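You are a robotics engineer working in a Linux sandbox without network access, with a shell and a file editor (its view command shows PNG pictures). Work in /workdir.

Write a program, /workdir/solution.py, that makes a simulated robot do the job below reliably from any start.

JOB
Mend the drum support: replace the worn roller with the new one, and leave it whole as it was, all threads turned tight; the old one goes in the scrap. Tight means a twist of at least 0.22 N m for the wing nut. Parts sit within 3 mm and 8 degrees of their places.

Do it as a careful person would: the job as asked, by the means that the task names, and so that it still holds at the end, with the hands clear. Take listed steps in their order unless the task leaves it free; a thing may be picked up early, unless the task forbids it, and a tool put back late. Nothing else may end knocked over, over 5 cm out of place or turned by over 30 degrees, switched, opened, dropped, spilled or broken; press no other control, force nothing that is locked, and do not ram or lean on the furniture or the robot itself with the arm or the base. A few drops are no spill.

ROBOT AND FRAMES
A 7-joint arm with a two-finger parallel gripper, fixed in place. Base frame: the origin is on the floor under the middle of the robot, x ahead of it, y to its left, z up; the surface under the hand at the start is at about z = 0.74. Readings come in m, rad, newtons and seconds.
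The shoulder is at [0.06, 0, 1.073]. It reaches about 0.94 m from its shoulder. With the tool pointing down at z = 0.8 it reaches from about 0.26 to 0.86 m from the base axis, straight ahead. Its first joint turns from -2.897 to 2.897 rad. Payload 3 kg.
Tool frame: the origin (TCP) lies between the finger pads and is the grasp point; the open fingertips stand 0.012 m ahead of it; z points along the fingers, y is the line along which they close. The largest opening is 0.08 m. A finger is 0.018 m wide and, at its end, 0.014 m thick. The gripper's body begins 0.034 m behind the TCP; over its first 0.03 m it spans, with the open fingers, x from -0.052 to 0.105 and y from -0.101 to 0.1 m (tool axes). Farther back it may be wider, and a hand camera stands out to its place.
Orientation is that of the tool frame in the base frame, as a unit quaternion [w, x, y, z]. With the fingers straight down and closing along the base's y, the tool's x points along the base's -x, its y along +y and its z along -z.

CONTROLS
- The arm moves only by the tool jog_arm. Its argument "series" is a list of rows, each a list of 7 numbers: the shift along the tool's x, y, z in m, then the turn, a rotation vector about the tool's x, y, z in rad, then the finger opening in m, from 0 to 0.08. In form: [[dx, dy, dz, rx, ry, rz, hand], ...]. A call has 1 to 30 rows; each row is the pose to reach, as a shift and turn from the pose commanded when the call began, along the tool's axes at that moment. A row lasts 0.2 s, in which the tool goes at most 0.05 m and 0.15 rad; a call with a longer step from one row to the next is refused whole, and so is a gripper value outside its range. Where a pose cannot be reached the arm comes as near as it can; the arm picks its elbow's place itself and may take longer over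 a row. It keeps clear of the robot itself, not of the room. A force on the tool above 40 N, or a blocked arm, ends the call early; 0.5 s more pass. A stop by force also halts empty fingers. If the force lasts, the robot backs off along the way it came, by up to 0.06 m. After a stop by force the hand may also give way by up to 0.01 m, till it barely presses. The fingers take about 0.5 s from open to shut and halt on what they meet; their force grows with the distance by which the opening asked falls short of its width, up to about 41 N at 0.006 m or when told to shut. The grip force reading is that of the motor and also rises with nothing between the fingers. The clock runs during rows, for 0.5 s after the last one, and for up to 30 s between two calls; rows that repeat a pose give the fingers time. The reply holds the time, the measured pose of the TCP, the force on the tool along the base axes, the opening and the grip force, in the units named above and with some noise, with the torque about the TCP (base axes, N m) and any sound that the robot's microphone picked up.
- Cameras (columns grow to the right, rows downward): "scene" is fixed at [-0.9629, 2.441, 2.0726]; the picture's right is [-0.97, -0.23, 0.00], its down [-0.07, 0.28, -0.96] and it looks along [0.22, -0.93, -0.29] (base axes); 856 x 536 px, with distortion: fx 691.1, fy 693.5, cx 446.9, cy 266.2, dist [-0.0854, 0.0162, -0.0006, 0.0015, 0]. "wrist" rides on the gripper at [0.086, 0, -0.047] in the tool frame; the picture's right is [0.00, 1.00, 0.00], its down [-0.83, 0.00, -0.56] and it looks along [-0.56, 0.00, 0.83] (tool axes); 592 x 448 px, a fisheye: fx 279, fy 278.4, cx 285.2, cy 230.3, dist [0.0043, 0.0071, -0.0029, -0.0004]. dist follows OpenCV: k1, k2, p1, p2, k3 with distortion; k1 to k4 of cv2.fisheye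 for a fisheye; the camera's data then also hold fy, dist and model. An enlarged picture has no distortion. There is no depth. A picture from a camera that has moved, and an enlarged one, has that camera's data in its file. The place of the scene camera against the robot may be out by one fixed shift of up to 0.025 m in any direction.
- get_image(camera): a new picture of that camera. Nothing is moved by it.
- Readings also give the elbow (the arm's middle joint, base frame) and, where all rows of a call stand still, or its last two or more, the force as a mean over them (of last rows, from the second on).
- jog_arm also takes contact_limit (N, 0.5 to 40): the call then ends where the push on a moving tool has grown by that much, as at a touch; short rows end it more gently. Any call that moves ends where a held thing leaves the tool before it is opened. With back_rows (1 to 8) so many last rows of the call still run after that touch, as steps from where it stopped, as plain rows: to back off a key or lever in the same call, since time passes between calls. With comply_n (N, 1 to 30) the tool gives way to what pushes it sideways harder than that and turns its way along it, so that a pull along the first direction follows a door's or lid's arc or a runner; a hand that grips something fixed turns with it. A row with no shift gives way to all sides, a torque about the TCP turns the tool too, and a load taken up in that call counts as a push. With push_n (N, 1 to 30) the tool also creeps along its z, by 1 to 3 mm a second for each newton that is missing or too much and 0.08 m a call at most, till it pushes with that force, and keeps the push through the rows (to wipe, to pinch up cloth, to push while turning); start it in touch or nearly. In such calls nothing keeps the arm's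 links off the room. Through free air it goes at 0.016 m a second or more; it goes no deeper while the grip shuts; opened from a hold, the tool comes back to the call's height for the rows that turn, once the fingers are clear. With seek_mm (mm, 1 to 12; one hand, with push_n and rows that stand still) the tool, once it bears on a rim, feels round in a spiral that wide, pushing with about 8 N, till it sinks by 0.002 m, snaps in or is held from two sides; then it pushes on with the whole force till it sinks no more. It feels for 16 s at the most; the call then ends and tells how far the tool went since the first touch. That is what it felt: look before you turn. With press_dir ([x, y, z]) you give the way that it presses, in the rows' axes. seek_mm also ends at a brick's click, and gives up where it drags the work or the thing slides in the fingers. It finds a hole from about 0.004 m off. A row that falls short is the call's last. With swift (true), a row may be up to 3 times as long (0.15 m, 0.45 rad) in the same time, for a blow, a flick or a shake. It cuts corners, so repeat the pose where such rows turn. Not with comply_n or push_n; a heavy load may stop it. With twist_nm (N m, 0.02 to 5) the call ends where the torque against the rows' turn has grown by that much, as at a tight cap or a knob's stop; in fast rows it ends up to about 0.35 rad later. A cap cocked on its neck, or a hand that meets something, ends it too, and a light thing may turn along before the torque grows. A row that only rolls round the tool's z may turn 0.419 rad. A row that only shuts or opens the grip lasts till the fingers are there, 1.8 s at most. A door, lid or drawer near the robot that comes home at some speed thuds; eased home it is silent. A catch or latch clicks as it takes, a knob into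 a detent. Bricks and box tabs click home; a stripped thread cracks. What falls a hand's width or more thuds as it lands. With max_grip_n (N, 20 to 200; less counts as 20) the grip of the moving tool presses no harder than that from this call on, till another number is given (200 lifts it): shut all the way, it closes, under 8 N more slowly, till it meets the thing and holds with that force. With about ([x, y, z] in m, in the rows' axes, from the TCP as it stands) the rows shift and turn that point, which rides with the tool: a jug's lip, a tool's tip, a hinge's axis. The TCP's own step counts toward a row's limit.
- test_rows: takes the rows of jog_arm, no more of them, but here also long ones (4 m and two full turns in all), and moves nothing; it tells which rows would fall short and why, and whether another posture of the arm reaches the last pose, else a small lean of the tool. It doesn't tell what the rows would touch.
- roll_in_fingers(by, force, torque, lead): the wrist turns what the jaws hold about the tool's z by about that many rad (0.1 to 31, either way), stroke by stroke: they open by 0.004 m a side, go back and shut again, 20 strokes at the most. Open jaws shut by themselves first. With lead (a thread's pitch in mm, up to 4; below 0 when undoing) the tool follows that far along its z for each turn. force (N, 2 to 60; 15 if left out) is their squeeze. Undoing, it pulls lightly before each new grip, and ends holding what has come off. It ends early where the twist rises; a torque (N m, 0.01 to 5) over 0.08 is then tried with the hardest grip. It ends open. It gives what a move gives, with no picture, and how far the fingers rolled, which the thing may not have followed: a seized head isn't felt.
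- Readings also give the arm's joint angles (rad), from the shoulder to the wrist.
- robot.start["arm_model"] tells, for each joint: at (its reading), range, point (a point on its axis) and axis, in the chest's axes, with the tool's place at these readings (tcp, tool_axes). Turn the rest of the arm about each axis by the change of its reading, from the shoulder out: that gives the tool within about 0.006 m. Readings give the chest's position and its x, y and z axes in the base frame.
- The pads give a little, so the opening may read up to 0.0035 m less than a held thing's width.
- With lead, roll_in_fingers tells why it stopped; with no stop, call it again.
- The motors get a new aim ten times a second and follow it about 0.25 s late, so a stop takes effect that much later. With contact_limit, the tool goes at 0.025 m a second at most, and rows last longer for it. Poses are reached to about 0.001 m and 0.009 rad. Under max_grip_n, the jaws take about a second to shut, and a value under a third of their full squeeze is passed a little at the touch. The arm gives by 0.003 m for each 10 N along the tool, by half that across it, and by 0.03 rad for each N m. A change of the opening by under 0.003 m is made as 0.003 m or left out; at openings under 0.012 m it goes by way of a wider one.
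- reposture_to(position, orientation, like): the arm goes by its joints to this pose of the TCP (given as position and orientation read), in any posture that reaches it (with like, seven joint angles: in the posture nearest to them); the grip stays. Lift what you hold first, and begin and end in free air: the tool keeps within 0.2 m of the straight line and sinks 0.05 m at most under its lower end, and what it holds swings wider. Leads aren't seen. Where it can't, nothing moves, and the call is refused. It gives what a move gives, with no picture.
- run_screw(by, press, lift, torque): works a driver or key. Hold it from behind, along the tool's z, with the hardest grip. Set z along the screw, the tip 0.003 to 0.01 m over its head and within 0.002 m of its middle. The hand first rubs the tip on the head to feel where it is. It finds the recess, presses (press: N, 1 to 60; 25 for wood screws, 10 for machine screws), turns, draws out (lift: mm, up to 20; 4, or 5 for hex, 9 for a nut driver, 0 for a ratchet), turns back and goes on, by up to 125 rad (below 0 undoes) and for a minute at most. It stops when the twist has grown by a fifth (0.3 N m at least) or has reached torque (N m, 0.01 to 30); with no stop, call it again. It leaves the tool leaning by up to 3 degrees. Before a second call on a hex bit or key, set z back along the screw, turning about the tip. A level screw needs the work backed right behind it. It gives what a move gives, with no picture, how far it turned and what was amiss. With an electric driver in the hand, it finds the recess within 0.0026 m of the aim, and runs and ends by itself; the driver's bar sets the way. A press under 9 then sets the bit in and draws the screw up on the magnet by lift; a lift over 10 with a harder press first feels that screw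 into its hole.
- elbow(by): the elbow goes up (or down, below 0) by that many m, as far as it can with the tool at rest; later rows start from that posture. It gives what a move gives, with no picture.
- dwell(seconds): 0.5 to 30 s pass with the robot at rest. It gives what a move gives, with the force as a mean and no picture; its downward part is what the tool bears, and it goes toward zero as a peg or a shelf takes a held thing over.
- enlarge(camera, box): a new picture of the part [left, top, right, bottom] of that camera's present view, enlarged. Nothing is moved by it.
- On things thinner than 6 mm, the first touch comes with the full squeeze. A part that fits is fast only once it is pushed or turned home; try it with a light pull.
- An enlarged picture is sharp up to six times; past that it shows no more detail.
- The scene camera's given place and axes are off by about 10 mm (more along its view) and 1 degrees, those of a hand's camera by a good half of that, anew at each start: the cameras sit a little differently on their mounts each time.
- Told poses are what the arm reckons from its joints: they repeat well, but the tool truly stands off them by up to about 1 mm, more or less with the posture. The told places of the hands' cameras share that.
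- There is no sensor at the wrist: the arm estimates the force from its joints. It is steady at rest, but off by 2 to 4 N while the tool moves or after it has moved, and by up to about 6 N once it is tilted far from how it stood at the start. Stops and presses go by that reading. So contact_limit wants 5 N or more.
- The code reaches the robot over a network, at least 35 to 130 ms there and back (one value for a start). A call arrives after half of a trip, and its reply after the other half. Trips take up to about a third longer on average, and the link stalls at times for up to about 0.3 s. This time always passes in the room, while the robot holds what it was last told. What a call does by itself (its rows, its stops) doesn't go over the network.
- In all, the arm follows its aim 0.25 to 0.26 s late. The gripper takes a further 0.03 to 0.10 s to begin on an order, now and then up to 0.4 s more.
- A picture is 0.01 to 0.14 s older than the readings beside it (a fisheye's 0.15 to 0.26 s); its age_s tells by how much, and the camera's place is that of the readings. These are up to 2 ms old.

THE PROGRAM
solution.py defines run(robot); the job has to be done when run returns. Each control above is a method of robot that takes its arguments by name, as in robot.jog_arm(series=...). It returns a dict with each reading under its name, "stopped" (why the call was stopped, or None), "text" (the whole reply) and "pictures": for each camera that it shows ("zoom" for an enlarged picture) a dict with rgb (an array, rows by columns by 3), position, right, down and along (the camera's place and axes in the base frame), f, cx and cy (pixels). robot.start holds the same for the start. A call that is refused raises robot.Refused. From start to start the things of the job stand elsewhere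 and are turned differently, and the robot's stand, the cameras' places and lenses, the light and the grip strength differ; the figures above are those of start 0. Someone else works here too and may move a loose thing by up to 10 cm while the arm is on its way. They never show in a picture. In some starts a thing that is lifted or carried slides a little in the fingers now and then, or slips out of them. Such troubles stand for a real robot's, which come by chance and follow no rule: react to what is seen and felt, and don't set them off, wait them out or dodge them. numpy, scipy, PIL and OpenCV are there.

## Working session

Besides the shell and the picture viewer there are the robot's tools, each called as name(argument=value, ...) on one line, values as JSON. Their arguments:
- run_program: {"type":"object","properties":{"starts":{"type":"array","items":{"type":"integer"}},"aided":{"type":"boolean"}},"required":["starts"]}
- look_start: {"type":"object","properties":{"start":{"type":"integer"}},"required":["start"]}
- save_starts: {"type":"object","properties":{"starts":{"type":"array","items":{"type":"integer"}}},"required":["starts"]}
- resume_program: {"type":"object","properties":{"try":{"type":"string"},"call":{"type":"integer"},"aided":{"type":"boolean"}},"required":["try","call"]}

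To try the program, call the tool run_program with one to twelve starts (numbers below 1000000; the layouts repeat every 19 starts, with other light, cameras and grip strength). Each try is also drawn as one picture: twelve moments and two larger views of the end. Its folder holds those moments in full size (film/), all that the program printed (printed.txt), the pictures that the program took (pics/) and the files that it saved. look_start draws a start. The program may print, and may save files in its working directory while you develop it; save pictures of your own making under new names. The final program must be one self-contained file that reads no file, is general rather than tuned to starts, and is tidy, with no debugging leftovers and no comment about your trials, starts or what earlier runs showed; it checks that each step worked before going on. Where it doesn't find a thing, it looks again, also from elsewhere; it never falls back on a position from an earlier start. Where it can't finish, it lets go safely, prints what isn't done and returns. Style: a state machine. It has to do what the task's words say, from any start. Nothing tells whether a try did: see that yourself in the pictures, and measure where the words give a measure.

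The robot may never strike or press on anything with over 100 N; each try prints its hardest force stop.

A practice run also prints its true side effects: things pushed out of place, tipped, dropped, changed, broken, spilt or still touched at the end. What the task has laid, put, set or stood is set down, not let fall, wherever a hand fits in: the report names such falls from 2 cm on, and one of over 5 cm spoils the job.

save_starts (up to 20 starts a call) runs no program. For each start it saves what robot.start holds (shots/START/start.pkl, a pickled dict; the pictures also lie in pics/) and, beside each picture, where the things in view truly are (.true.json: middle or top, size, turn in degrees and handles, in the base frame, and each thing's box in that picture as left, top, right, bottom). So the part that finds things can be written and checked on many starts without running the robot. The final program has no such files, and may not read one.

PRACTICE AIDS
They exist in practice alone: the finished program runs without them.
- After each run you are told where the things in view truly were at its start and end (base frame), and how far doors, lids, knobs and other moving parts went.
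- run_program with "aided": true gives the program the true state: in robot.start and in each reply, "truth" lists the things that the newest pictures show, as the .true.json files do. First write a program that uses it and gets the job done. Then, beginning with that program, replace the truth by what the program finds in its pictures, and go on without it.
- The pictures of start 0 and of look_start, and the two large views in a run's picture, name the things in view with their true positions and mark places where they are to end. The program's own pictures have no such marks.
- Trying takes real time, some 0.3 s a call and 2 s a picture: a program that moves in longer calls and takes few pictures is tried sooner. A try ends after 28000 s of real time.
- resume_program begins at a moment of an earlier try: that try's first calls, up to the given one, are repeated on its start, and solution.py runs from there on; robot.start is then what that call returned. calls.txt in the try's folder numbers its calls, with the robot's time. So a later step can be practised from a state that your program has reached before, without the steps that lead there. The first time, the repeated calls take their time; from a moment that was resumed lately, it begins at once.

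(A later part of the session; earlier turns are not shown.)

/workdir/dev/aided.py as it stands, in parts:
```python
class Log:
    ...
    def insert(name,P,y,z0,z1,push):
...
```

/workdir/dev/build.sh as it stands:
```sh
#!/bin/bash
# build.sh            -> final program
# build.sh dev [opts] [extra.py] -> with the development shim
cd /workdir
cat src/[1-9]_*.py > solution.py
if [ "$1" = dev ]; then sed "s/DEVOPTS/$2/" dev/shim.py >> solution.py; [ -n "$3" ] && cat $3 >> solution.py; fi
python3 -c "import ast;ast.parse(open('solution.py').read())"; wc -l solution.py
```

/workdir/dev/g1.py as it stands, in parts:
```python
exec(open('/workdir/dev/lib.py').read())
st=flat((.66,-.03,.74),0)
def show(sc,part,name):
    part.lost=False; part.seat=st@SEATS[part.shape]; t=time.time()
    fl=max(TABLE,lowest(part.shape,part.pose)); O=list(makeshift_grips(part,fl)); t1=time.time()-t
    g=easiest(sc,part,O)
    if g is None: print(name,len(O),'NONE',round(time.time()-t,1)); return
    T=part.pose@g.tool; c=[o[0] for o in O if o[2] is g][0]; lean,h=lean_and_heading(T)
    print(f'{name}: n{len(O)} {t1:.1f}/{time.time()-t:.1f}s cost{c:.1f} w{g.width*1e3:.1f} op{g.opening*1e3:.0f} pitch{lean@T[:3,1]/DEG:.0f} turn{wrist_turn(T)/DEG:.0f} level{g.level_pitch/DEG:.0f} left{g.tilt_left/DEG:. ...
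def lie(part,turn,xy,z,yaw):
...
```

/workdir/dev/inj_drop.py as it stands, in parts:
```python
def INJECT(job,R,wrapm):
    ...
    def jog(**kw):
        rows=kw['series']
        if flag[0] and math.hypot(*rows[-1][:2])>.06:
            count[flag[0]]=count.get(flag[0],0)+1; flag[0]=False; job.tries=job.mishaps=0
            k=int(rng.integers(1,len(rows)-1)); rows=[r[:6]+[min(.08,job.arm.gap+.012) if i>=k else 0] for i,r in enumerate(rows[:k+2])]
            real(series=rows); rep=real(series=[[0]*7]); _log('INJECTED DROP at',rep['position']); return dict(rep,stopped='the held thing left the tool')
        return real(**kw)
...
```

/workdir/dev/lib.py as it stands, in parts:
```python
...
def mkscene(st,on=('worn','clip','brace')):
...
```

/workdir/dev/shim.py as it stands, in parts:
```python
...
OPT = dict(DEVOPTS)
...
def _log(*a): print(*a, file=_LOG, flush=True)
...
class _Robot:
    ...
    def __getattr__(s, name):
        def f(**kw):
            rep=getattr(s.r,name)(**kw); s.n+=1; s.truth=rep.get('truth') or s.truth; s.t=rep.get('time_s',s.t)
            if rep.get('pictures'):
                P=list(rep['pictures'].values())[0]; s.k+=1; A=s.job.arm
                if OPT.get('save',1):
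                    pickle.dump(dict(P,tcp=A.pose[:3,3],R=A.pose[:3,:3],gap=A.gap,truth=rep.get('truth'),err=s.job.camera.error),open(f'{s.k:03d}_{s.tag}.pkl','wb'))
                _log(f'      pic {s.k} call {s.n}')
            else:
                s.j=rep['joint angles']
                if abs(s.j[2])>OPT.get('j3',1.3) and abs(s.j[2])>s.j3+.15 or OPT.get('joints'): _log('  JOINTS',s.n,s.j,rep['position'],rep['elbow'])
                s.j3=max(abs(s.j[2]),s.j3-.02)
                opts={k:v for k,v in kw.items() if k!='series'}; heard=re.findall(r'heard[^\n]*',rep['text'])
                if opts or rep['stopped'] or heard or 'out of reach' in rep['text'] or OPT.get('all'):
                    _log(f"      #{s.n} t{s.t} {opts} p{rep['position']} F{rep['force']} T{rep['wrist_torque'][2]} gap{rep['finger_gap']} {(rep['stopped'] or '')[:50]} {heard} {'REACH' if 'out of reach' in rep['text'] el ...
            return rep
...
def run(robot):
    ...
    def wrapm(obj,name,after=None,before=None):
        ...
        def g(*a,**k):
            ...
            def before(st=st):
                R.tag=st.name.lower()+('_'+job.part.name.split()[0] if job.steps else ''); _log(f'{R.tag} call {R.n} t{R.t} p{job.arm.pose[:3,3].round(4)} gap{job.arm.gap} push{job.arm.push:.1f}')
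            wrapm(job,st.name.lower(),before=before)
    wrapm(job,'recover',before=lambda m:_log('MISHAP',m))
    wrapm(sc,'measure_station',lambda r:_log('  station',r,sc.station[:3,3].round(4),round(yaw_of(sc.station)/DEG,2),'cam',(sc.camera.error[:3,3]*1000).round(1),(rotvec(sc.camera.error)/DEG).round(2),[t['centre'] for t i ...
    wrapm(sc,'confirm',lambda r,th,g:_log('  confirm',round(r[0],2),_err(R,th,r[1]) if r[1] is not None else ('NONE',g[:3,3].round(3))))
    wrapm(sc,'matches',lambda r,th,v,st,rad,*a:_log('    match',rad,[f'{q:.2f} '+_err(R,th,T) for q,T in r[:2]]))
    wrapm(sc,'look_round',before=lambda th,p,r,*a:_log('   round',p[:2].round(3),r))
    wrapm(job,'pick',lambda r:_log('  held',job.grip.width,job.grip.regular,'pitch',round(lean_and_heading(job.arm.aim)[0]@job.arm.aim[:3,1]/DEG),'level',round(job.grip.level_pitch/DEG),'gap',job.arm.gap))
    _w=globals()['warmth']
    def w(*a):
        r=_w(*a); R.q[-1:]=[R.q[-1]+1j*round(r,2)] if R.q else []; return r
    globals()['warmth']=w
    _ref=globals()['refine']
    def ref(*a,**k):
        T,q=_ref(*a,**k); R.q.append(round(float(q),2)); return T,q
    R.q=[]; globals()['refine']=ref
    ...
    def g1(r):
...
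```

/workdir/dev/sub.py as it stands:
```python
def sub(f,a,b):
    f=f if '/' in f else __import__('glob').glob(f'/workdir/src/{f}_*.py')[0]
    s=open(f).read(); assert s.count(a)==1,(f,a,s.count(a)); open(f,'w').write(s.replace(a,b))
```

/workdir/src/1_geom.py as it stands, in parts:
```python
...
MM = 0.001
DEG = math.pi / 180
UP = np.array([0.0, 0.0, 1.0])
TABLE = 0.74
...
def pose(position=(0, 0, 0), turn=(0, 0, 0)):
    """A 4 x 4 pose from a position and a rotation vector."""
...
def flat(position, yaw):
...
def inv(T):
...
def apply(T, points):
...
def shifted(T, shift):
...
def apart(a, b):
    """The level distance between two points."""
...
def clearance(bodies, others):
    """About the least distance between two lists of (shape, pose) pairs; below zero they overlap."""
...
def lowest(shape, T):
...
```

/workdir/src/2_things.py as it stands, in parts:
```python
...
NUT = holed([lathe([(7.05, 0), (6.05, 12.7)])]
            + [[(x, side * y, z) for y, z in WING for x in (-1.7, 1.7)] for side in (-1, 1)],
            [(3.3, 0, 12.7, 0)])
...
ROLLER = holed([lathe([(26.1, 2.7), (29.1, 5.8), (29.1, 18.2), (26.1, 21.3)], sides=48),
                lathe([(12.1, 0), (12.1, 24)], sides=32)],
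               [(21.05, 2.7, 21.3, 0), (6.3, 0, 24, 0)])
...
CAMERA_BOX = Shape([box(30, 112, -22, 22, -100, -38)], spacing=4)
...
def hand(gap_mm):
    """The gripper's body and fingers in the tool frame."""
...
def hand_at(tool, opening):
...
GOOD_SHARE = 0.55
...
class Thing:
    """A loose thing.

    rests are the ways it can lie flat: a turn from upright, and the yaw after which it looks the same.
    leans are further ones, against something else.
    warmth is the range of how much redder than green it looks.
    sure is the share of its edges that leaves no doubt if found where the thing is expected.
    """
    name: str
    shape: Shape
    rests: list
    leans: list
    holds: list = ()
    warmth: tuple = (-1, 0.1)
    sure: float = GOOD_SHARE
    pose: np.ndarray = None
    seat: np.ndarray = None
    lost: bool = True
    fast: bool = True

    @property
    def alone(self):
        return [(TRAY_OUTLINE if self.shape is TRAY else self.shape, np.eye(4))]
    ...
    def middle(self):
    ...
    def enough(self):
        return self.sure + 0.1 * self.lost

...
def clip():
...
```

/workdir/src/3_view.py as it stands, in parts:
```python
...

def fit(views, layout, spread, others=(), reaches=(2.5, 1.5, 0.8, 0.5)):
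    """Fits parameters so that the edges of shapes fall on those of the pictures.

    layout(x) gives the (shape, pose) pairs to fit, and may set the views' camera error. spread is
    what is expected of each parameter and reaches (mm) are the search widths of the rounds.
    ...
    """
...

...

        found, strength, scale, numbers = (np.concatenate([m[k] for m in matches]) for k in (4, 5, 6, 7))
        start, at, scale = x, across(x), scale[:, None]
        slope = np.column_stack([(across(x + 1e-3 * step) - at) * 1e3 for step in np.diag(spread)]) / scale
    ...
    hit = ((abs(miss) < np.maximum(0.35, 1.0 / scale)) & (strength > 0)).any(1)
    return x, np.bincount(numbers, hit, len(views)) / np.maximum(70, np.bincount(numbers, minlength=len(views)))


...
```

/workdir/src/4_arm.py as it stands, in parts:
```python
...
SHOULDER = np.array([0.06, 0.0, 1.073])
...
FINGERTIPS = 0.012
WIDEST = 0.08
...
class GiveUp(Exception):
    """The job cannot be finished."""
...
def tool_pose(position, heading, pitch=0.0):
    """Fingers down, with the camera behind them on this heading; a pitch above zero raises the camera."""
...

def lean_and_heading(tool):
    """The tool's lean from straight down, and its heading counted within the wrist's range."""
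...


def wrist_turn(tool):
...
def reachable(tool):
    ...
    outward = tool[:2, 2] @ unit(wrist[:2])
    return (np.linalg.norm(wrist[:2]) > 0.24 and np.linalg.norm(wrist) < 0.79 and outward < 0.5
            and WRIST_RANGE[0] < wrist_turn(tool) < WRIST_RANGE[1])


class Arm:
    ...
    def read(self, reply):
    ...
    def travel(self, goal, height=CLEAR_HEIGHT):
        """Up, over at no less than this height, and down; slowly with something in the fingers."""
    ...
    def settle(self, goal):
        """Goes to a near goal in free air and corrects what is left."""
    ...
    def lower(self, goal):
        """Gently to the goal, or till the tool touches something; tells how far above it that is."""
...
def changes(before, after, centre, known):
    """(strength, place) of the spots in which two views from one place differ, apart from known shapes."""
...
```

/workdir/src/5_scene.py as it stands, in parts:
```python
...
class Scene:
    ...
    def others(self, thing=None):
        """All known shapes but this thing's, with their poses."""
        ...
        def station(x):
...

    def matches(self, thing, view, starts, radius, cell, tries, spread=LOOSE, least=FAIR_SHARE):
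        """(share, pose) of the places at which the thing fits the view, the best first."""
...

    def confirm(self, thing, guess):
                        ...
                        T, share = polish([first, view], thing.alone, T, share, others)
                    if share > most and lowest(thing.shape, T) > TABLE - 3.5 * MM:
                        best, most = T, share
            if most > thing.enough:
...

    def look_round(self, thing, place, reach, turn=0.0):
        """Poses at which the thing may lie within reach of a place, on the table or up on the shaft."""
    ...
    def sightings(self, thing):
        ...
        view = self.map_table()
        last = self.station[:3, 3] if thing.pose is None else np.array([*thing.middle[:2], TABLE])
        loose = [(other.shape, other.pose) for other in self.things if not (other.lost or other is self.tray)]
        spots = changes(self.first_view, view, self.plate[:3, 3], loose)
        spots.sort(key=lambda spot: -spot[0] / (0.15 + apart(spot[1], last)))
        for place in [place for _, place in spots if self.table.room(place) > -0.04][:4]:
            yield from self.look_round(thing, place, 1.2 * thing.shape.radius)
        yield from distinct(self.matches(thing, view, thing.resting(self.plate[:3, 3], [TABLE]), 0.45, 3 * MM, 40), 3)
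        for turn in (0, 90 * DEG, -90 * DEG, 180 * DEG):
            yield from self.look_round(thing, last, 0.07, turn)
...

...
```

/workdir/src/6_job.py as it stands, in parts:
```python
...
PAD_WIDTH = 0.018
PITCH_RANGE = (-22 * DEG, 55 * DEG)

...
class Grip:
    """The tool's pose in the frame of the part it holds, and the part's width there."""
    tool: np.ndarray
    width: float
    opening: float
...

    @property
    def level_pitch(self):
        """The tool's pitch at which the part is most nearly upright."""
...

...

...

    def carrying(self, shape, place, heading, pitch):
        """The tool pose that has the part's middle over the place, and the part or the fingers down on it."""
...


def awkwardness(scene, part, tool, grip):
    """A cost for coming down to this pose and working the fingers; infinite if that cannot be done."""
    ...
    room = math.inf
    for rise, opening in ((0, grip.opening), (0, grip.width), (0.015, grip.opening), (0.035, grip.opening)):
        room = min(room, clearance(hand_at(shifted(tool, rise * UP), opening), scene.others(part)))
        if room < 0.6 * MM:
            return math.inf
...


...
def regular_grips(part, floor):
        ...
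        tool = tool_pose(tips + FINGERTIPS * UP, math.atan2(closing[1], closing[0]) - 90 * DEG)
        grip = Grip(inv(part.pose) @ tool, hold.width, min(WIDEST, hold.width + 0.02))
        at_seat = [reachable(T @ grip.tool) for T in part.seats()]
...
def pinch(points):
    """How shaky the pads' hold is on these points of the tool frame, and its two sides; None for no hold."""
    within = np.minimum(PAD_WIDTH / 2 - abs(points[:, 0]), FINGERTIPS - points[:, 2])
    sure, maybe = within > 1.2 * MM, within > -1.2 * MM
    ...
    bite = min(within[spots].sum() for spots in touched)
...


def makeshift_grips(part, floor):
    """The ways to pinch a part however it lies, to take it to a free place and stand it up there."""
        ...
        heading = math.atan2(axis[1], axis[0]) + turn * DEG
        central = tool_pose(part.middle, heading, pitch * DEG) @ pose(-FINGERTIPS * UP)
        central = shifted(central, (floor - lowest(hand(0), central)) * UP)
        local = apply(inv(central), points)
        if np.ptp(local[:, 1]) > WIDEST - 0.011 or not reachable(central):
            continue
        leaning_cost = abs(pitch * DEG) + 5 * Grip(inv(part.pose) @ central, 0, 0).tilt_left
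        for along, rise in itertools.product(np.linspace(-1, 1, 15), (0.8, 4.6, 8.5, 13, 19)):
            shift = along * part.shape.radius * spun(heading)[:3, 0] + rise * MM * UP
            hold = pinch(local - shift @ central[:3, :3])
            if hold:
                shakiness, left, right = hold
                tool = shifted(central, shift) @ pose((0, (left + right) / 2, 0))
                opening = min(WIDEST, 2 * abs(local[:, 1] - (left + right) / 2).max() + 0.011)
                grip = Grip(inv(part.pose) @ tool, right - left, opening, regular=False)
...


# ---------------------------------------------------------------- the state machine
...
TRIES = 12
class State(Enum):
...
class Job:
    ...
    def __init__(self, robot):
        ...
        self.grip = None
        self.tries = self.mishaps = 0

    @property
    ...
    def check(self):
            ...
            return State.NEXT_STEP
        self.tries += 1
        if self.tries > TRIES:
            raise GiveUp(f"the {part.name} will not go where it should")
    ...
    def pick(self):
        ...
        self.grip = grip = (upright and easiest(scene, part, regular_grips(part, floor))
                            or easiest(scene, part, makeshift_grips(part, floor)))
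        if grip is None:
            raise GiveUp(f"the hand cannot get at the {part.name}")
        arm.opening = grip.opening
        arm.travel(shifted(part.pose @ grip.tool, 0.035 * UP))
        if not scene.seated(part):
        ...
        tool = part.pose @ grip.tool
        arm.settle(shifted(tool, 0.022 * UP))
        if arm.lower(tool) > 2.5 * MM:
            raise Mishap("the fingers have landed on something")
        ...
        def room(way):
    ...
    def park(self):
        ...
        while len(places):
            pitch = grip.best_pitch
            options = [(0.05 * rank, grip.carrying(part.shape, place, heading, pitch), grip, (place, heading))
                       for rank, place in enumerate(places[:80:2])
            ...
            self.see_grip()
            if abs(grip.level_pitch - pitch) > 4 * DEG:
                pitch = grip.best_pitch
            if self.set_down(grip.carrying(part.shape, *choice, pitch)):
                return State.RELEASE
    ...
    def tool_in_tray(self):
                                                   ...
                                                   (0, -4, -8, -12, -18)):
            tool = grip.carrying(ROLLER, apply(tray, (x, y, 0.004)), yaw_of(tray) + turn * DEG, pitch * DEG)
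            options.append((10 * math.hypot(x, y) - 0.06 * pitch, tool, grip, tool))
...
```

```bash
cd /workdir && cat > /tmp/e.py <<'EOF'
import sys,re; sys.path.insert(0,'/workdir/dev')
from sub import sub
sub('3','''    return x, np.bincount(numbers, hit, len(views)) / np.maximum(70, np.bincount(numbers, minlength=len(views)))
''','''    return x, np.array([share_found(hit[numbers == k], normals[numbers == k]) for k in range(len(views))])
''')
sub('3','''        found, strength, scale, numbers = (np.concatenate([m[k] for m in matches]) for k in (4, 5, 6, 7))
''','''        normals, found, strength, scale, numbers = (np.concatenate([m[k] for m in matches]) for k in range(3, 8))
''')
sub('3','''def fit(views,''','''def share_found(hit, normals):
    """The share of the edge points that were hit; less if those that run one way were mostly missed."""
    angles = np.arange(0, 180, 15) * DEG
    facing = (normals @ [np.cos(angles), np.sin(angles)]) ** 2
    return min(hit.sum() / max(70, len(hit)), 0.2 + (hit @ facing / np.maximum(15, facing.sum(0))).min())


def fit(views,''')
sub('2','''    sure is the share of its edges that leaves no doubt if found where the thing is expected.
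''','''    sure is the share of its edges that leaves no doubt, wherever it is found.
''')
sub('2','sure: float = GOOD_SHARE','sure: float = 0.65')
sub('2','return self.sure + 0.1 * self.lost','return self.sure if self.lost else min(self.sure, GOOD_SHARE)')
sub('5','''        last = self.station[:3, 3] if thing.pose is None else np.array([*thing.middle[:2], TABLE])
        loose = [(other.shape, other.pose) for other in self.things if not (other.lost or other is self.tray)]
        spots = changes(self.first_view, view, self.plate[:3, 3], loose)
        spots.sort(key=lambda spot: -spot[0] / (0.15 + apart(spot[1], last)))
        for place in [place for _, place in spots if self.table.room(place) > -0.04][:4]:
            yield from self.look_round(thing, place, 1.2 * thing.shape.radius)
''','''        last = self.station[:3, 3] if thing.pose is None else np.array([*thing.middle[:2], TABLE])
        if thing.pose is not None:
            loose = [(other.shape, other.pose) for other in self.things if not (other.lost or other is self.tray)]
            spots = changes(self.first_view, view, self.plate[:3, 3], loose)
            spots.sort(key=lambda spot: -spot[0] / (0.15 + apart(spot[1], last)))
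            for place in [place for _, place in spots if self.table.room(place) > -0.04][:4]:
                yield from self.look_round(thing, place, 1.2 * thing.shape.radius)
''')
sub('5','''                    if share > most and lowest(thing.shape, T) > TABLE - 3.5 * MM:
''','''                    if share > most and self.borne(thing, T):
''')
sub('5','''    def matches(self''','''    def borne(self, thing, T):
        """Whether the thing would rest on the table or on something known."""
        height = lowest(thing.shape, T) - TABLE
        return abs(height) < 4 * MM or height > 0 and clearance([(thing.shape, T)], self.others(thing)) < 3 * MM

    def matches(self''')
sub('4','''    return (np.linalg.norm(wrist[:2]) > 0.24 and np.linalg.norm(wrist) < 0.79 and outward < 0.5
            and WRIST''','''    return (np.linalg.norm(wrist[:2]) > 0.24 and np.linalg.norm(wrist) < 0.79
            and outward < 1.2 * apart(tool[:3, 3], SHOULDER) - 0.2 and WRIST''')
s=open('/workdir/src/6_job.py').read()
a=s.index('    @property\n    def best_pitch'); b=s.index('def awkwardness')
s=s[:a]+'''    def standing(self):
        """A cost for the tilt and the fall with which the part is best stood down, and the pitch for it."""
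        pitches = np.clip(self.level_pitch + np.arange(-180, 180, 3) * DEG, -STEEPEST, STEEPEST)
        ups = np.array([np.sin(pitches), 0 * pitches, -np.cos(pitches)])
        part, fingers, camera = ((points @ ups).min(0) for points in (
            apply(inv(self.tool), self.shape.corners), hand(0).corners, CAMERA_BOX.corners))
        fall = np.maximum(0, part - np.minimum(fingers, camera - 5 * MM))
        costs = 5 * np.arccos(np.clip(self.tool[2, :3] @ ups, -1, 1)) + fall / (3 * MM)
        return costs.min(), pitches[costs.argmin()]

    def carrying(self, place, heading, pitch):
        """The tool pose that has the part's middle over the place, and the part or the fingers down on it."""
        tool = tool_pose((0, 0, 0), heading, pitch)
        part = tool @ inv(self.tool)
        low = min(lowest(self.shape, part), lowest(hand(0), tool))
        return shifted(tool, place - apply(part, self.shape.middle) * (1, 1, 0) - low * UP)


'''+s[b:]
s=s.replace('PITCH_RANGE = (-22 * DEG, 55 * DEG)','STEEPEST = 55 * DEG').replace('    tool: np.ndarray\n    width','    shape: Shape\n    tool: np.ndarray\n    width')
s=s.replace('Grip(inv(part.pose) @ tool','Grip(part.shape, inv(part.pose) @ tool').replace('carrying(part.shape, ','carrying(').replace('carrying(ROLLER, ','carrying(')
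open('/workdir/src/6_job.py','w').write(s)
sub('6','''        leaning_cost = abs(pitch * DEG) + 5 * Grip(inv(part.pose) @ central, 0, 0).tilt_left
''','')
sub('6','''                yield shakiness + leaning_cost + 0.4 * abs(along) + (grip.width < 0.006), tool, grip, grip
''','''                cost = shakiness + grip.standing()[0] + abs(pitch * DEG) + 0.4 * abs(along) + (grip.width < 0.006)
                yield cost + sum(abs(grip.width - width) < 2 * MM for width in widths_tried), tool, grip, grip
''')
sub('6','def makeshift_grips(part, floor):','def makeshift_grips(part, floor, widths_tried):')
sub('6','''makeshift_grips(part, floor)))
        if grip is None:
            raise GiveUp(f"the hand cannot get at the {part.name}")
''','''makeshift_grips(part, floor, self.widths_tried)))
        if grip is None:
            raise GiveUp(f"the hand cannot get at the {part.name}")
        self.widths_tried.append(grip.width)
''')
sub('6','''        self.tries = self.mishaps = 0
        if self.goal''','''        self.widths_tried, self.mishaps = [], 0
        if self.goal''')
sub('6','''        self.tries = self.mishaps = 0
''','''        self.widths_tried, self.mishaps = [], 0
''')
sub('6','''        self.tries += 1
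        if self.tries > TRIES:''','''        if len(self.widths_tried) >= TRIES:''')
sub('6','''            pitch = grip.best_pitch
            options''','''            pitch = grip.standing()[1]
            options''')
sub('6','''            if abs(grip.level_pitch - pitch) > 4 * DEG:
                pitch = grip.best_pitch
''','''            if abs(grip.standing()[1] - pitch) > 4 * DEG:
                pitch = grip.standing()[1]
''')
sub('/workdir/dev/inj_drop.py','job.tries=job.mishaps=0','job.widths_tried=[]; job.mishaps=0')
sub('/workdir/dev/shim.py',"job.grip.width,","round(job.grip.width,4),")
sub('/workdir/dev/shim.py',"opts={k:v for k,v in kw.items() if k!='series'}","opts={k:v for k,v in kw.items() if k not in('series','max_grip_n')}")
sub('/workdir/dev/g1.py','makeshift_grips(part,fl)','makeshift_grips(part,fl,[])')
sub('/workdir/dev/g1.py','left{g.tilt_left/DEG:.0f}','stand{g.standing()[0]:.1f}@{g.standing()[1]/DEG:.0f}')
EOF
python3 /tmp/e.py; cat >> dev/g1.py <<'EOF'
sc=mkscene(flat((.488,.516,.74),45*DEG),('worn','clip')); sc.table=type('T',(),{'room':lambda s,p:1,'overlap':lambda s,b:0})()
lie(sc.brace,(0,0,0),(.43,.597),.7434,26); show(sc,sc.brace,'brace between')
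sc=mkscene(st); sc.table=type('T',(),{'room':lambda s,p:1,'overlap':lambda s,b:0})()
for yaw in (-52,38,128,218): lie(sc.nut,(0,94,0),(.631,-.004),.7434,yaw); show(sc,sc.nut,f'36 {clearance([(NUT,shifted(sc.nut.pose,.001*UP))],sc.others(sc.nut)):.4f}')
EOF
python3 dev/g1.py | cut -c1-140
```

```text
flat 0: n1465 0.6/0.9s cost3.5 w35.6 op47 pitch35 turn13 level-59 stand2.6@-29 tip0.8 tcp[-10.   0.  21.]
flat 90: n1518 0.6/0.7s cost2.2 w35.6 op47 pitch-20 turn-78 level74 stand1.7@55 tip0.8 tcp[-9.  0. 15.]
flat 180: n1464 0.6/0.7s cost2.2 w35.6 op47 pitch-20 turn13 level74 stand1.7@55 tip0.8 tcp[-9.  0. 15.]
wing down: n2581 0.7/0.9s cost0.7 w13.1 op25 pitch0 turn133 level53 stand0.0@53 tip4.6 tcp[-0.  1. 16.]
upside down: n3830 0.9/1.0s cost9.7 w14.0 op32 pitch-20 turn-17 level160 stand9.2@55 tip13.0 tcp[-1. -1. -4.]
upright by roller: n3096 0.8/5.4s cost1.6 w3.4 op25 pitch0 turn29 level-0 stand0.0@-0 tip19.0 tcp[-0. 15. 31.]
flat on plate 1538 NONE 10.7
020_start36 tilt53: n2239 0.8/10.3s cost7.8 w10.9 op58 pitch-0 turn-31 level-12 stand4.6@-12 tip19.0 tcp[-10.  16.  19.]
020_start41 tilt56: n2436 0.8/2.7s cost3.9 w3.8 op27 pitch-0 turn153 level55 stand1.2@43 tip19.0 tcp[-2. 23.  9.]
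roller on rim: n4330 1.4/1.8s cost0.3 w58.2 op69 pitch-0 turn10 level-12 stand0.0@-12 tip8.5 tcp[ 0. 10. 16.]
roller on edge: n3017 1.2/1.3s cost2.0 w58.2 op69 pitch50 turn-57 level-40 stand1.0@-28 tip19.0 tcp[ 0.  5. 21.]
clip on rim: n1949 0.6/0.9s cost0.7 w31.8 op43 pitch-0 turn10 level-18 stand0.3@-15 tip8.5 tcp[ 3.  9. 13.]
brace on rim: n820 0.3/0.4s cost0.1 w26.0 op37 pitch-0 turn10 level10 stand0.0@10 tip8.5 tcp[-2.  0. 14.]
brace upside down: n328 0.2/0.2s cost8.9 w26.0 op37 pitch35 turn39 level-145 stand7.9@-55 tip0.8 tcp[36. -0. -6.]
brace between 584 NONE 2.9
36 0.0010 1546 NONE 8.7
36 0.0010: n1454 0.6/5.5s cost10.3 w12.8 op44 pitch-10 turn-52 level170 stand8.0@55 tip8.5 tcp[-15.   5.   6.]
36 -0.0011: n1543 0.6/2.4s cost5.2 w10.0 op71 pitch-10 turn-84 level85 stand3.6@55 tip0.8 tcp[ -9. -18.  24.]
36 -0.0001: n1454 0.6/5.9s cost10.3 w12.8 op44 pitch-10 turn-52 level170 stand8.0@55 tip8.5 tcp[-15.  -5.   6.]
```

```bash
cd /workdir && cat > /tmp/e.py <<'EOF'
import sys,re; sys.path.insert(0,'/workdir/dev')
from sub import sub
sub('6','''    """How shaky the pads' hold is on these points of the tool frame, and its two sides; None for no hold."""
''','''    """The pads' hold on these points of the tool frame: its shakiness, middle and width, and the opening needed."""
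''')
sub('6','''    return min(0.7 * skew / MM, 6) + 2 / (1 + bite / (6 * MM)), points[sure, 1].min(), points[sure, 1].max()
''','''    width = np.ptp(points[sure, 1])
    middle = points[sure, 1].min() + width / 2
    opening = 2 * abs(points[within > -2.5 * MM, 1] - middle).max() + 0.009
    return min(0.7 * skew / MM, 6) + 2 / (1 + bite / (6 * MM)) + (width < 0.006), middle, width, opening
''')
sub('6','''        if np.ptp(local[:, 1]) > WIDEST - 0.011 or not reachable(central):
            continue
        for along, rise in itertools.product(np.linspace(-1, 1, 15), (0.8, 4.6, 8.5, 13, 19)):''','''        for along, rise in itertools.product(np.linspace(-1, 1, 15), (0.8, 4.6, 8.5, 13, 19) * reachable(central)):''')
sub('6','''            if hold:
                shakiness, left, right = hold
                tool = shifted(central, shift) @ pose((0, (left + right) / 2, 0))
                opening = min(WIDEST, 2 * abs(local[:, 1] - (left + right) / 2).max() + 0.011)
                grip = Grip(part.shape, inv(part.pose) @ tool, right - left, opening, regular=False)
                cost = shakiness + grip.standing()[0] + abs(pitch * DEG) + 0.4 * abs(along) + (grip.width < 0.006)
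                yield cost + sum(abs(grip.width - width) < 2 * MM for width in widths_tried), tool, grip, grip
''','''            if hold and hold[-1] <= WIDEST:
                shakiness, middle, width, opening = hold
                tool = shifted(central, shift) @ pose((0, middle, 0))
                grip = Grip(part.shape, inv(part.pose) @ tool, width, opening, regular=False)
                cost = shakiness + grip.standing()[0] + abs(pitch * DEG) + 0.4 * abs(along)
                yield cost + sum(abs(width - tried) < 2 * MM for tried in widths_tried), tool, grip, grip
''')
sub('6','''        local = apply(inv(central), points)
        for along, rise in itertools.product(np.linspace(-1, 1, 15), (0.8, 4.6, 8.5, 13, 19) * reachable(central)):''','''        if not reachable(central):
            continue
        local = apply(inv(central), points)
        for along, rise in itertools.product(np.linspace(-1, 1, 15), (0.8, 4.6, 8.5, 13, 19)):''')
sub('6','''    for rise, opening in ((0, grip.opening), (0, grip.width), (0.015, grip.opening), (0.035, grip.opening)):
        room = min(room, clearance(hand_at(shifted(tool, rise * UP), opening), scene.others(part)))
''','''    for back, opening in ((0, grip.opening), (0, grip.width), (0.015, grip.opening), (0.035, grip.opening)):
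        room = min(room, clearance(hand_at(backed(tool, back), opening), scene.others(part)))
''')
sub('4','''def lean_and_heading(tool):''','''def backed(tool, distance):
    return tool @ pose(-distance * UP)


def lean_and_heading(tool):''')
sub('6','central = tool_pose(part.middle, heading, pitch * DEG) @ pose(-FINGERTIPS * UP)','central = backed(tool_pose(part.middle, heading, pitch * DEG), FINGERTIPS)')
sub('6','arm.travel(shifted(part.pose @ grip.tool, 0.035 * UP))','arm.travel(backed(part.pose @ grip.tool, 0.035))')
sub('6','''        arm.settle(shifted(tool, 0.022 * UP))
        if arm.lower(tool)''','''        arm.settle(backed(tool, 0.022 if grip.regular else 0.03))
        if arm.lower(tool)''')
EOF
python3 /tmp/e.py; sed -n '1,12p' dev/g1.py > /tmp/g3.py; tail -4 dev/g1.py >> /tmp/g3.py; cat >> /tmp/g3.py <<'EOF'
lie(sc.nut,(0,94,0),(.64,.02),.7434,116); show(sc,sc.nut,'flat on plate')
sc=mkscene(flat((.488,.516,.74),45*DEG),('worn','clip')); p=sc.brace
lie(p,(0,0,0),(.43,.597),.7434,26); p.lost=False; O=list(makeshift_grips(p,.7434,[])); R=[]
nm={id(globals()[k]):k for k in('PLATE','POSTS','ROLLER','CLIP','BRACE','NUT')}
for c,T,g,_ in O[::2]:
    cl=[(round(clearance(hand_at(T,g.opening),[o])*1000,1),nm[id(o[0])]) for o in sc.others(p)]; R.append((min(cl),round(c,1),round(g.opening*1e3),round(lean_and_heading(T)[0]@T[:3,1]/DEG),round(wrist_turn(T)/DEG)))
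print(sorted(R)[-6:])
EOF
python3 /tmp/g3.py | cut -c1-600
```

```text
brace between 584 NONE 3.8
36 0.0010: n1546 0.6/8.8s cost12.0 w33.5 op43 pitch-20 turn-1 level-116 stand8.0@-23 tip0.8 tcp[ -9. -10.   7.]
36 0.0010: n1454 0.6/6.3s cost8.7 w33.7 op43 pitch20 turn178 level115 stand6.5@55 tip0.8 tcp[-9. 10.  6.]
36 -0.0011: n1543 0.6/2.8s cost5.2 w10.0 op20 pitch-10 turn-84 level85 stand3.6@55 tip0.8 tcp[ -9. -18.  24.]
36 -0.0001: n1454 0.6/6.7s cost10.3 w12.8 op42 pitch-10 turn-52 level170 stand8.0@55 tip8.5 tcp[-15.  -5.   6.]
flat on plate: n1538 0.6/2.8s cost5.7 w13.7 op28 pitch-20 turn-65 level74 stand4.5@23 tip4.6 tcp[-12.   0.  -0.]
[((np.float64(-6.3), 'POSTS'), np.float64(0.9), 35, 20, -32), ((np.float64(-6.2), 'POSTS'), np.float64(8.1), 39, 10, -41), ((np.float64(-5.7), 'POSTS'), np.float64(1.6), 35, -10, 150), ((np.float64(-5.7), 'POSTS'), np.float64(4.5), 38, -10, 139), ((np.float64(-5.2), 'POSTS'), np.float64(8.1), 39, -10, 159), ((np.float64(-5.2), 'POSTS'), np.float64(8.1), 39, 10, -21)]
```

```bash
cd /workdir && cat > dev/inj_lift.py <<'EOF'
def INJECT(job,R,wrapm):
    # drops early in the lift, or (seating) on the way down to the stud
    rng=np.random.default_rng(int(abs(R.start['position'][0])*1e4)+OPT.get('seed',0)); done=set(); left=[None]; N=OPT.get('drops',())
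    def arm_lift():
        key=(job.part.name,job.goal); left[0]=None
        if job.grip.regular and key not in done and job.part.name.split()[0] in N and job.goal is not State.SEAT:
            done.add(key); left[0]=rng.uniform(.008,.075)
    def arm_seat():
        key=(job.part.name,job.goal)
        if key not in done and job.part.name.split()[0] in N and job.goal is State.SEAT and job.grip.regular:
            done.add(key); left[0]=0.
    wrapm(job,'lift',before=arm_lift); wrapm(job,'see_grip',before=arm_seat)
    real=R.__getattr__('jog_arm')
    def jog(**kw):
        rows=kw['series']
        if left[0] is not None and job.arm.holding:
            d=[np.linalg.norm(r[:3]) for r in rows]
            if d[-1]>=left[0]:
                k=next(i for i,x in enumerate(d) if x>=left[0]); left[0]=None; job.widths_tried=[]; job.mishaps=0
                rows=[r[:6]+[min(.08,job.arm.gap+.008) if i>=k else 0] for i,r in enumerate(rows[:k+2])]
                real(series=rows); rep=real(series=[[0,0,-.004,0,0,0,min(.08,job.arm.gap+.008)]]); _log('INJECTED DROP at',rep['position']); return dict(rep,finger_gap=0.,stopped='the held thing left the tool')
            left[0]-=d[-1]
        return real(**kw)
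    R.jog_arm=jog
EOF
dev/build.sh dev "save=1,drops='wing brace clip worn new'" dev/inj_lift.py
```

```text
1726 solution.py
```

run_program(starts=[3,15,17,20,21,23,24,28], aided=true)

```text
start 3: the program ran to its end; ended at 1384 s after 856 calls; force stops 0; side effects: none; picture: runs/022_start3/film.png
truly, at the start (base frame, m): roller middle [0.41, 0.594, 0.764], turned -45.0 degrees; shaft brace middle [0.428, 0.612, 0.795], turned -45.0 degrees; roller middle [0.675, 0.437, 0.752], turned -168.0 degrees; shaft brace middle [0.541, 0.499, 0.795], turned -45.0 degrees; triangle clip middle [0.412, 0.596, 0.78], turned -45.0 degrees; wing nut middle [0.41, 0.594, 0.805], turned -45.0 degrees; triangle clip middle [0.525, 0.483, 0.78], turned -45.0 degrees; wing nut middle [0.523, 0.481, 0.805], turned -45.0 degrees; worn roller middle [0.523, 0.481, 0.764], turned -45.0 degrees; scrap top [0.269, 0.735, 0.744], turned -45.0 degrees
truly, at the end (base frame, m): 
wing nut: it has slipped out of the fingers
brace: it has slipped out of the fingers
clip: it has slipped out of the fingers
worn roller: it has slipped out of the fingers
new roller: it has slipped out of the fingers
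clip: it has slipped out of the fingers
brace: it has slipped out of the fingers
wing nut: it is not where it was
wing nut: it has slipped out of the fingers
The new roller is fitted and made fast; the worn one is in the scrap tray.
calls 856 pics 175 t 1384.3

start 15: the program ran to its end; ended at 1628 s after 957 calls; force stops 0; side effects: none; picture: runs/022_start15/film.png
truly, at the start (base frame, m): roller middle [0.551, 0.594, 0.764], turned -45.0 degrees; shaft brace middle [0.569, 0.612, 0.795], turned -45.0 degrees; roller middle [0.496, 0.414, 0.752], turned -56.0 degrees; shaft brace middle [0.682, 0.499, 0.795], turned -45.0 degrees; triangle clip middle [0.553, 0.596, 0.78], turned -45.0 degrees; wing nut middle [0.551, 0.594, 0.805], turned -45.0 degrees; triangle clip middle [0.666, 0.483, 0.78], turned -45.0 degrees; wing nut middle [0.665, 0.481, 0.805], turned -45.0 degrees; worn roller middle [0.665, 0.481, 0.764], turned -45.0 degrees; scrap top [0.41, 0.735, 0.744], turned -45.0 degrees
truly, at the end (base frame, m): roller middle [0.551, 0.594, 0.764], turned -45.0 degrees; shaft brace middle [0.569, 0.612, 0.795], turned -45.0 degrees; roller middle [0.665, 0.481, 0.764], turned -60.0 degrees; shaft brace middle [0.682, 0.498, 0.795], turned -45.0 degrees; triangle clip middle [0.553, 0.596, 0.78], turned -45.0 degrees; wing nut middle [0.551, 0.594, 0.805], turned -45.0 degrees; worn roller middle [0.395, 0.719, 0.756], turned -45.0 degrees; scrap top [0.41, 0.736, 0.744], turned -45.0 degrees; scrap tray middle [0.41, 0.736, 0.754], turned -45.0 degrees
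wing nut: it has slipped out of the fingers
brace: it has slipped out of the fingers
clip: it has slipped out of the fingers
worn roller: it has slipped out of the fingers
new roller: it has slipped out of the fingers
clip: it has slipped out of the fingers
brace: it has slipped out of the fingers
brace: it has slipped out of the fingers
brace: it has slipped out of the fingers
wing nut: it has slipped out of the fingers
The new roller is fitted and made fast; the worn one is in the scrap tray.
calls 957 pics 183 t 1627.5

start 17: the program ran to its end; ended at 1595 s after 918 calls; force stops 0; side effects: none; picture: runs/022_start17/film.png
truly, at the start (base frame, m): roller middle [0.66, 0.13, 0.764], turned -90.0 degrees; shaft brace middle [0.685, 0.13, 0.795], turned -90.0 degrees; roller middle [0.536, -0.085, 0.752], turned 44.0 degrees; shaft brace middle [0.685, -0.03, 0.795], turned -90.0 degrees; triangle clip middle [0.663, 0.13, 0.78], turned -90.0 degrees; wing nut middle [0.66, 0.13, 0.805], turned -90.0 degrees; triangle clip middle [0.663, -0.03, 0.78], turned -90.0 degrees; wing nut middle [0.66, -0.03, 0.805], turned -90.0 degrees; worn roller middle [0.66, -0.03, 0.764], turned -90.0 degrees; scrap top [0.66, 0.33, 0.744], turned -90.0 degrees; scrap tray middle [0.66, 0.33, 0.754], turned -90.0 degrees
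truly, at the end (base frame, m): roller middle [0.66, 0.13, 0.764], turned -90.0 degrees; shaft brace middle [0.685, 0.13, 0.795], turned -90.0 degrees; roller middle [0.66, -0.03, 0.764], turned 58.0 degrees; shaft brace middle [0.685, -0.03, 0.795], turned -92.0 degrees; triangle clip middle [0.663, 0.13, 0.78], turned -90.0 degrees; wing nut middle [0.66, 0.13, 0.805], turned -90.0 degrees; triangle clip middle [0.663, -0.03, 0.78], turned -90.0 degrees; wing nut middle [0.66, -0.03, 0.805], turned -120.0 degrees; worn roller middle [0.658, 0.329, 0.756], turned 23.0 degrees; scrap top [0.661, 0.33, 0.744], turned -90.0 degrees; scrap tray middle [0.661, 0.33, 0.754], turned -90.0 degrees; leaflet middle [0.926, 0.19, 0.873], turned -85.0 degrees
wing nut: it has slipped out of the fingers
brace: it has slipped out of the fingers
clip: it has slipped out of the fingers
worn roller: it has slipped out of the fingers
worn roller: it has slipped out of the fingers
new roller: it has slipped out of the fingers
clip: it has slipped out of the fingers
brace: it has slipped out of the fingers
wing nut: it has slipped out of the fingers
The new roller is fitted and made fast; the worn one is in the scrap tray.
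calls 918 pics 197 t 1594.8

start 20: the program ran to its end; ended at 2876 s after 1530 calls; force stops 0; side effects: none; picture: runs/022_start20/film.png
truly, at the start (base frame, m): roller middle [0.66, 0.03, 0.764], turned -90.0 degrees; shaft brace middle [0.685, 0.03, 0.795], turned -90.0 degrees; roller middle [0.651, -0.339, 0.752], turned -74.0 degrees; shaft brace middle [0.685, -0.13, 0.795], turned -90.0 degrees; triangle clip middle [0.663, 0.03, 0.78], turned -90.0 degrees; wing nut middle [0.66, 0.03, 0.805], turned -90.0 degrees; triangle clip middle [0.663, -0.13, 0.78], turned -90.0 degrees; wing nut middle [0.66, -0.13, 0.805], turned -90.0 degrees; worn roller middle [0.66, -0.13, 0.764], turned -90.0 degrees; scrap top [0.66, 0.23, 0.744], turned -90.0 degrees
truly, at the end (base frame, m): roller middle [0.66, 0.03, 0.764], turned -90.0 degrees; shaft brace middle [0.685, 0.03, 0.795], turned -90.0 degrees; roller middle [0.66, -0.13, 0.764], turned -31.0 degrees; triangle clip middle [0.663, 0.03, 0.78], turned -90.0 degrees; wing nut middle [0.66, 0.03, 0.805], turned -90.0 degrees; worn roller middle [0.658, 0.229, 0.756], turned -76.0 degrees; scrap top [0.66, 0.23, 0.744], turned -90.0 degrees; scrap tray middle [0.66, 0.23, 0.754], turned -90.0 degrees
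wing nut: it has slipped out of the fingers
brace: it has slipped out of the fingers
brace: the fingers have not closed on it properly
brace: the fingers have not closed on it properly
clip: it has slipped out of the fingers
worn roller: it has slipped out of the fingers
new roller: it has slipped out of the fingers
new roller: it is not where it was
new roller: it has slipped out of the fingers
clip: it has slipped out of the fingers
brace: it has slipped out of the fingers
wing nut: it has slipped out of the fingers
The new roller is fitted and made fast; the worn one is in the scrap tray.
calls 1530 pics 385 t 2876.4

start 21: the program ran to its end; ended at 503 s after 303 calls; force stops 0; side effects: none; picture: runs/022_start21/film.png
truly, at the start (base frame, m): roller middle [0.61, 0.13, 0.764], turned -90.0 degrees; shaft brace middle [0.635, 0.13, 0.795], turned -90.0 degrees; roller middle [0.713, -0.167, 0.752], turned -21.0 degrees; shaft brace middle [0.635, -0.03, 0.795], turned -90.0 degrees; triangle clip middle [0.613, 0.13, 0.78], turned -90.0 degrees; wing nut middle [0.61, 0.13, 0.805], turned -90.0 degrees; triangle clip middle [0.613, -0.03, 0.78], turned -90.0 degrees; wing nut middle [0.61, -0.03, 0.805], turned -90.0 degrees; worn roller middle [0.61, -0.03, 0.764], turned -90.0 degrees; scrap top [0.61, 0.33, 0.744], turned -90.0 degrees; leaflet middle [0.842, 0.123, 0.873], turned -91.0 degrees
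truly, at the end (base frame, m): roller middle [0.61, 0.13, 0.764], turned -90.0 degrees; shaft brace middle [0.635, 0.13, 0.795], turned -90.0 degrees; roller middle [0.713, -0.167, 0.752], turned -21.0 degrees; shaft brace middle [0.627, 0.016, 0.749], turned -86.0 degrees; triangle clip middle [0.613, 0.13, 0.78], turned -90.0 degrees; wing nut middle [0.61, 0.13, 0.805], turned -90.0 degrees; triangle clip middle [0.613, -0.03, 0.78], turned -90.0 degrees; wing nut middle [0.471, -0.029, 0.752], turned -4.0 degrees; worn roller middle [0.61, -0.03, 0.764], turned -90.0 degrees; scrap top [0.61, 0.33, 0.744], turned -90.0 degrees
wing nut: it has slipped out of the fingers
brace: it has slipped out of the fingers
Stopped, as the hand cannot get at the brace. Not done: taking off the brace; taking off the clip; scrapping the worn roller; fitting the new roller; fitting the clip; fitting the brace; fitting the wing nut.
calls 303 pics 63 t 503.1

start 23: the program ran to its end; ended at 1489 s after 873 calls; force stops 0; side effects: none; picture: runs/022_start23/film.png
truly, at the start (base frame, m): roller middle [0.61, 0.03, 0.764], turned -90.0 degrees; shaft brace middle [0.635, 0.03, 0.795], turned -90.0 degrees; roller middle [0.73, -0.11, 0.752], turned -65.0 degrees; shaft brace middle [0.635, -0.13, 0.795], turned -90.0 degrees; triangle clip middle [0.613, 0.03, 0.78], turned -90.0 degrees; wing nut middle [0.61, 0.03, 0.805], turned -90.0 degrees; triangle clip middle [0.613, -0.13, 0.78], turned -90.0 degrees; wing nut middle [0.61, -0.13, 0.805], turned -90.0 degrees; worn roller middle [0.61, -0.13, 0.764], turned -90.0 degrees; scrap top [0.61, 0.23, 0.744], turned -90.0 degrees
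truly, at the end (base frame, m): roller middle [0.61, 0.03, 0.764], turned -90.0 degrees; shaft brace middle [0.635, 0.03, 0.795], turned -90.0 degrees; triangle clip middle [0.613, 0.03, 0.78], turned -90.0 degrees; wing nut middle [0.61, 0.03, 0.805], turned -90.0 degrees; worn roller middle [0.607, 0.23, 0.756], turned -31.0 degrees; scrap top [0.611, 0.23, 0.744], turned -90.0 degrees; scrap tray middle [0.611, 0.23, 0.754], turned -90.0 degrees
wing nut: it has slipped out of the fingers
brace: it has slipped out of the fingers
clip: it has slipped out of the fingers
worn roller: it has slipped out of the fingers
new roller: it has slipped out of the fingers
clip: it has slipped out of the fingers
brace: it has slipped out of the fingers
wing nut: it has slipped out of the fingers
The new roller is fitted and made fast; the worn one is in the scrap tray.
calls 873 pics 180 t 1489.1

start 24: the program ran to its end; ended at 4009 s after 2065 calls; force stops 2, the hardest at 46 N; side effects: none; picture: runs/022_start24/film.png
truly, at the start (base frame, m): roller middle [0.61, 0.03, 0.764], turned -90.0 degrees; shaft brace middle [0.635, 0.03, 0.795], turned -90.0 degrees; roller middle [0.539, -0.312, 0.752], turned -163.0 degrees; shaft brace middle [0.635, -0.13, 0.795], turned -90.0 degrees; triangle clip middle [0.613, 0.03, 0.78], turned -90.0 degrees; wing nut middle [0.61, 0.03, 0.805], turned -90.0 degrees; triangle clip middle [0.613, -0.13, 0.78], turned -90.0 degrees; wing nut middle [0.61, -0.13, 0.805], turned -90.0 degrees; worn roller middle [0.61, -0.13, 0.764], turned -90.0 degrees; scrap top [0.61, 0.23, 0.744], turned -90.0 degrees; leaflet middle [0.822, 0.004, 0.873], turned -94.0 degrees
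truly, at the end (base frame, m): roller middle [0.61, 0.03, 0.764], turned -90.0 degrees; shaft brace middle [0.635, 0.03, 0.795], turned -90.0 degrees; roller middle [0.61, -0.13, 0.764], turned -139.0 degrees; shaft brace middle [0.636, -0.13, 0.795], turned -90.0 degrees; triangle clip middle [0.613, 0.03, 0.78], turned -90.0 degrees; wing nut middle [0.61, 0.03, 0.805], turned -90.0 degrees; triangle clip middle [0.613, -0.13, 0.78], turned -90.0 degrees; wing nut middle [0.61, -0.13, 0.805], turned -108.0 degrees; worn roller middle [0.609, 0.229, 0.756], turned -31.0 degrees; scrap top [0.611, 0.23, 0.744], turned -90.0 degrees; scrap tray middle [0.611, 0.23, 0.754], turned -90.0 degrees; leaflet middle [0.904, 0.092, 0.873], turned -80.0 degrees
wing nut: it has slipped out of the fingers
brace: it has slipped out of the fingers
brace: the arm has met something
brace: it has slipped out of the fingers
clip: it has slipped out of the fingers
worn roller: it has slipped out of the fingers
new roller: it has slipped out of the fingers
clip: it has slipped out of the fingers
brace: it has slipped out of the fingers
brace: the fingers have landed on something
brace: the fingers have landed on something
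brace: it is not where it was
brace: the arm has met something
wing nut: it has slipped out of the fingers
The new roller is fitted and made fast; the worn one is in the scrap tray.
calls 2065 pics 580 t 4008.7

start 28: the program ran to its end; ended at 2281 s after 1113 calls; force stops 0; side effects: none; picture: runs/022_start28/film.png
truly, at the start (base frame, m): roller middle [0.481, 0.523, 0.764], turned -45.0 degrees; shaft brace middle [0.498, 0.541, 0.795], turned -45.0 degrees; roller middle [0.651, 0.249, 0.752], turned 122.0 degrees; shaft brace middle [0.612, 0.428, 0.795], turned -45.0 degrees; triangle clip middle [0.483, 0.525, 0.78], turned -45.0 degrees; wing nut middle [0.481, 0.523, 0.805], turned -45.0 degrees; triangle clip middle [0.596, 0.412, 0.78], turned -45.0 degrees; wing nut middle [0.594, 0.41, 0.805], turned -45.0 degrees; worn roller middle [0.594, 0.41, 0.764], turned -45.0 degrees; scrap top [0.339, 0.665, 0.744], turned -45.0 degrees
truly, at the end (base frame, m): roller middle [0.481, 0.523, 0.764], turned -45.0 degrees; shaft brace middle [0.498, 0.541, 0.795], turned -45.0 degrees; roller middle [0.594, 0.41, 0.764], turned 123.0 degrees; shaft brace middle [0.585, 0.387, 0.787], turned 160.0 degrees; triangle clip middle [0.483, 0.525, 0.78], turned -45.0 degrees; wing nut middle [0.481, 0.523, 0.805], turned -45.0 degrees; triangle clip middle [0.596, 0.412, 0.78], turned -45.0 degrees; wing nut middle [0.495, 0.331, 0.752], turned 38.0 degrees; worn roller middle [0.339, 0.663, 0.756], turned -30.0 degrees; scrap top [0.339, 0.665, 0.744], turned -45.0 degrees; leaflet middle [0.745, 0.646, 0.873], turned -45.0 degrees; scrap tray middle [0.339, 0.665, 0.754], turned -45.0 degrees
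wing nut: it has slipped out of the fingers
brace: it has slipped out of the fingers
clip: it has slipped out of the fingers
worn roller: it has slipped out of the fingers
new roller: it has slipped out of the fingers
clip: it has slipped out of the fingers
brace: it is not where it was
brace: it has slipped out of the fingers
brace: it has slipped out of the fingers
brace: it has slipped out of the fingers
brace: it has slipped out of the fingers
brace: it has slipped out of the fingers
brace: it has slipped out of the fingers
brace: it has slipped out of the fingers
brace: it has slipped out of the fingers
brace: it has slipped out of the fingers
brace: it has slipped out of the fingers
brace: it has slipped out of the fingers
brace: the fingers have not closed on it properly
brace: it has slipped out of the fingers
Stopped, as too much has gone wrong with the brace. Not done: fitting the brace; fitting the wing nut; scrapping the worn roller.
calls 1113 pics 283 t 2281.4
```

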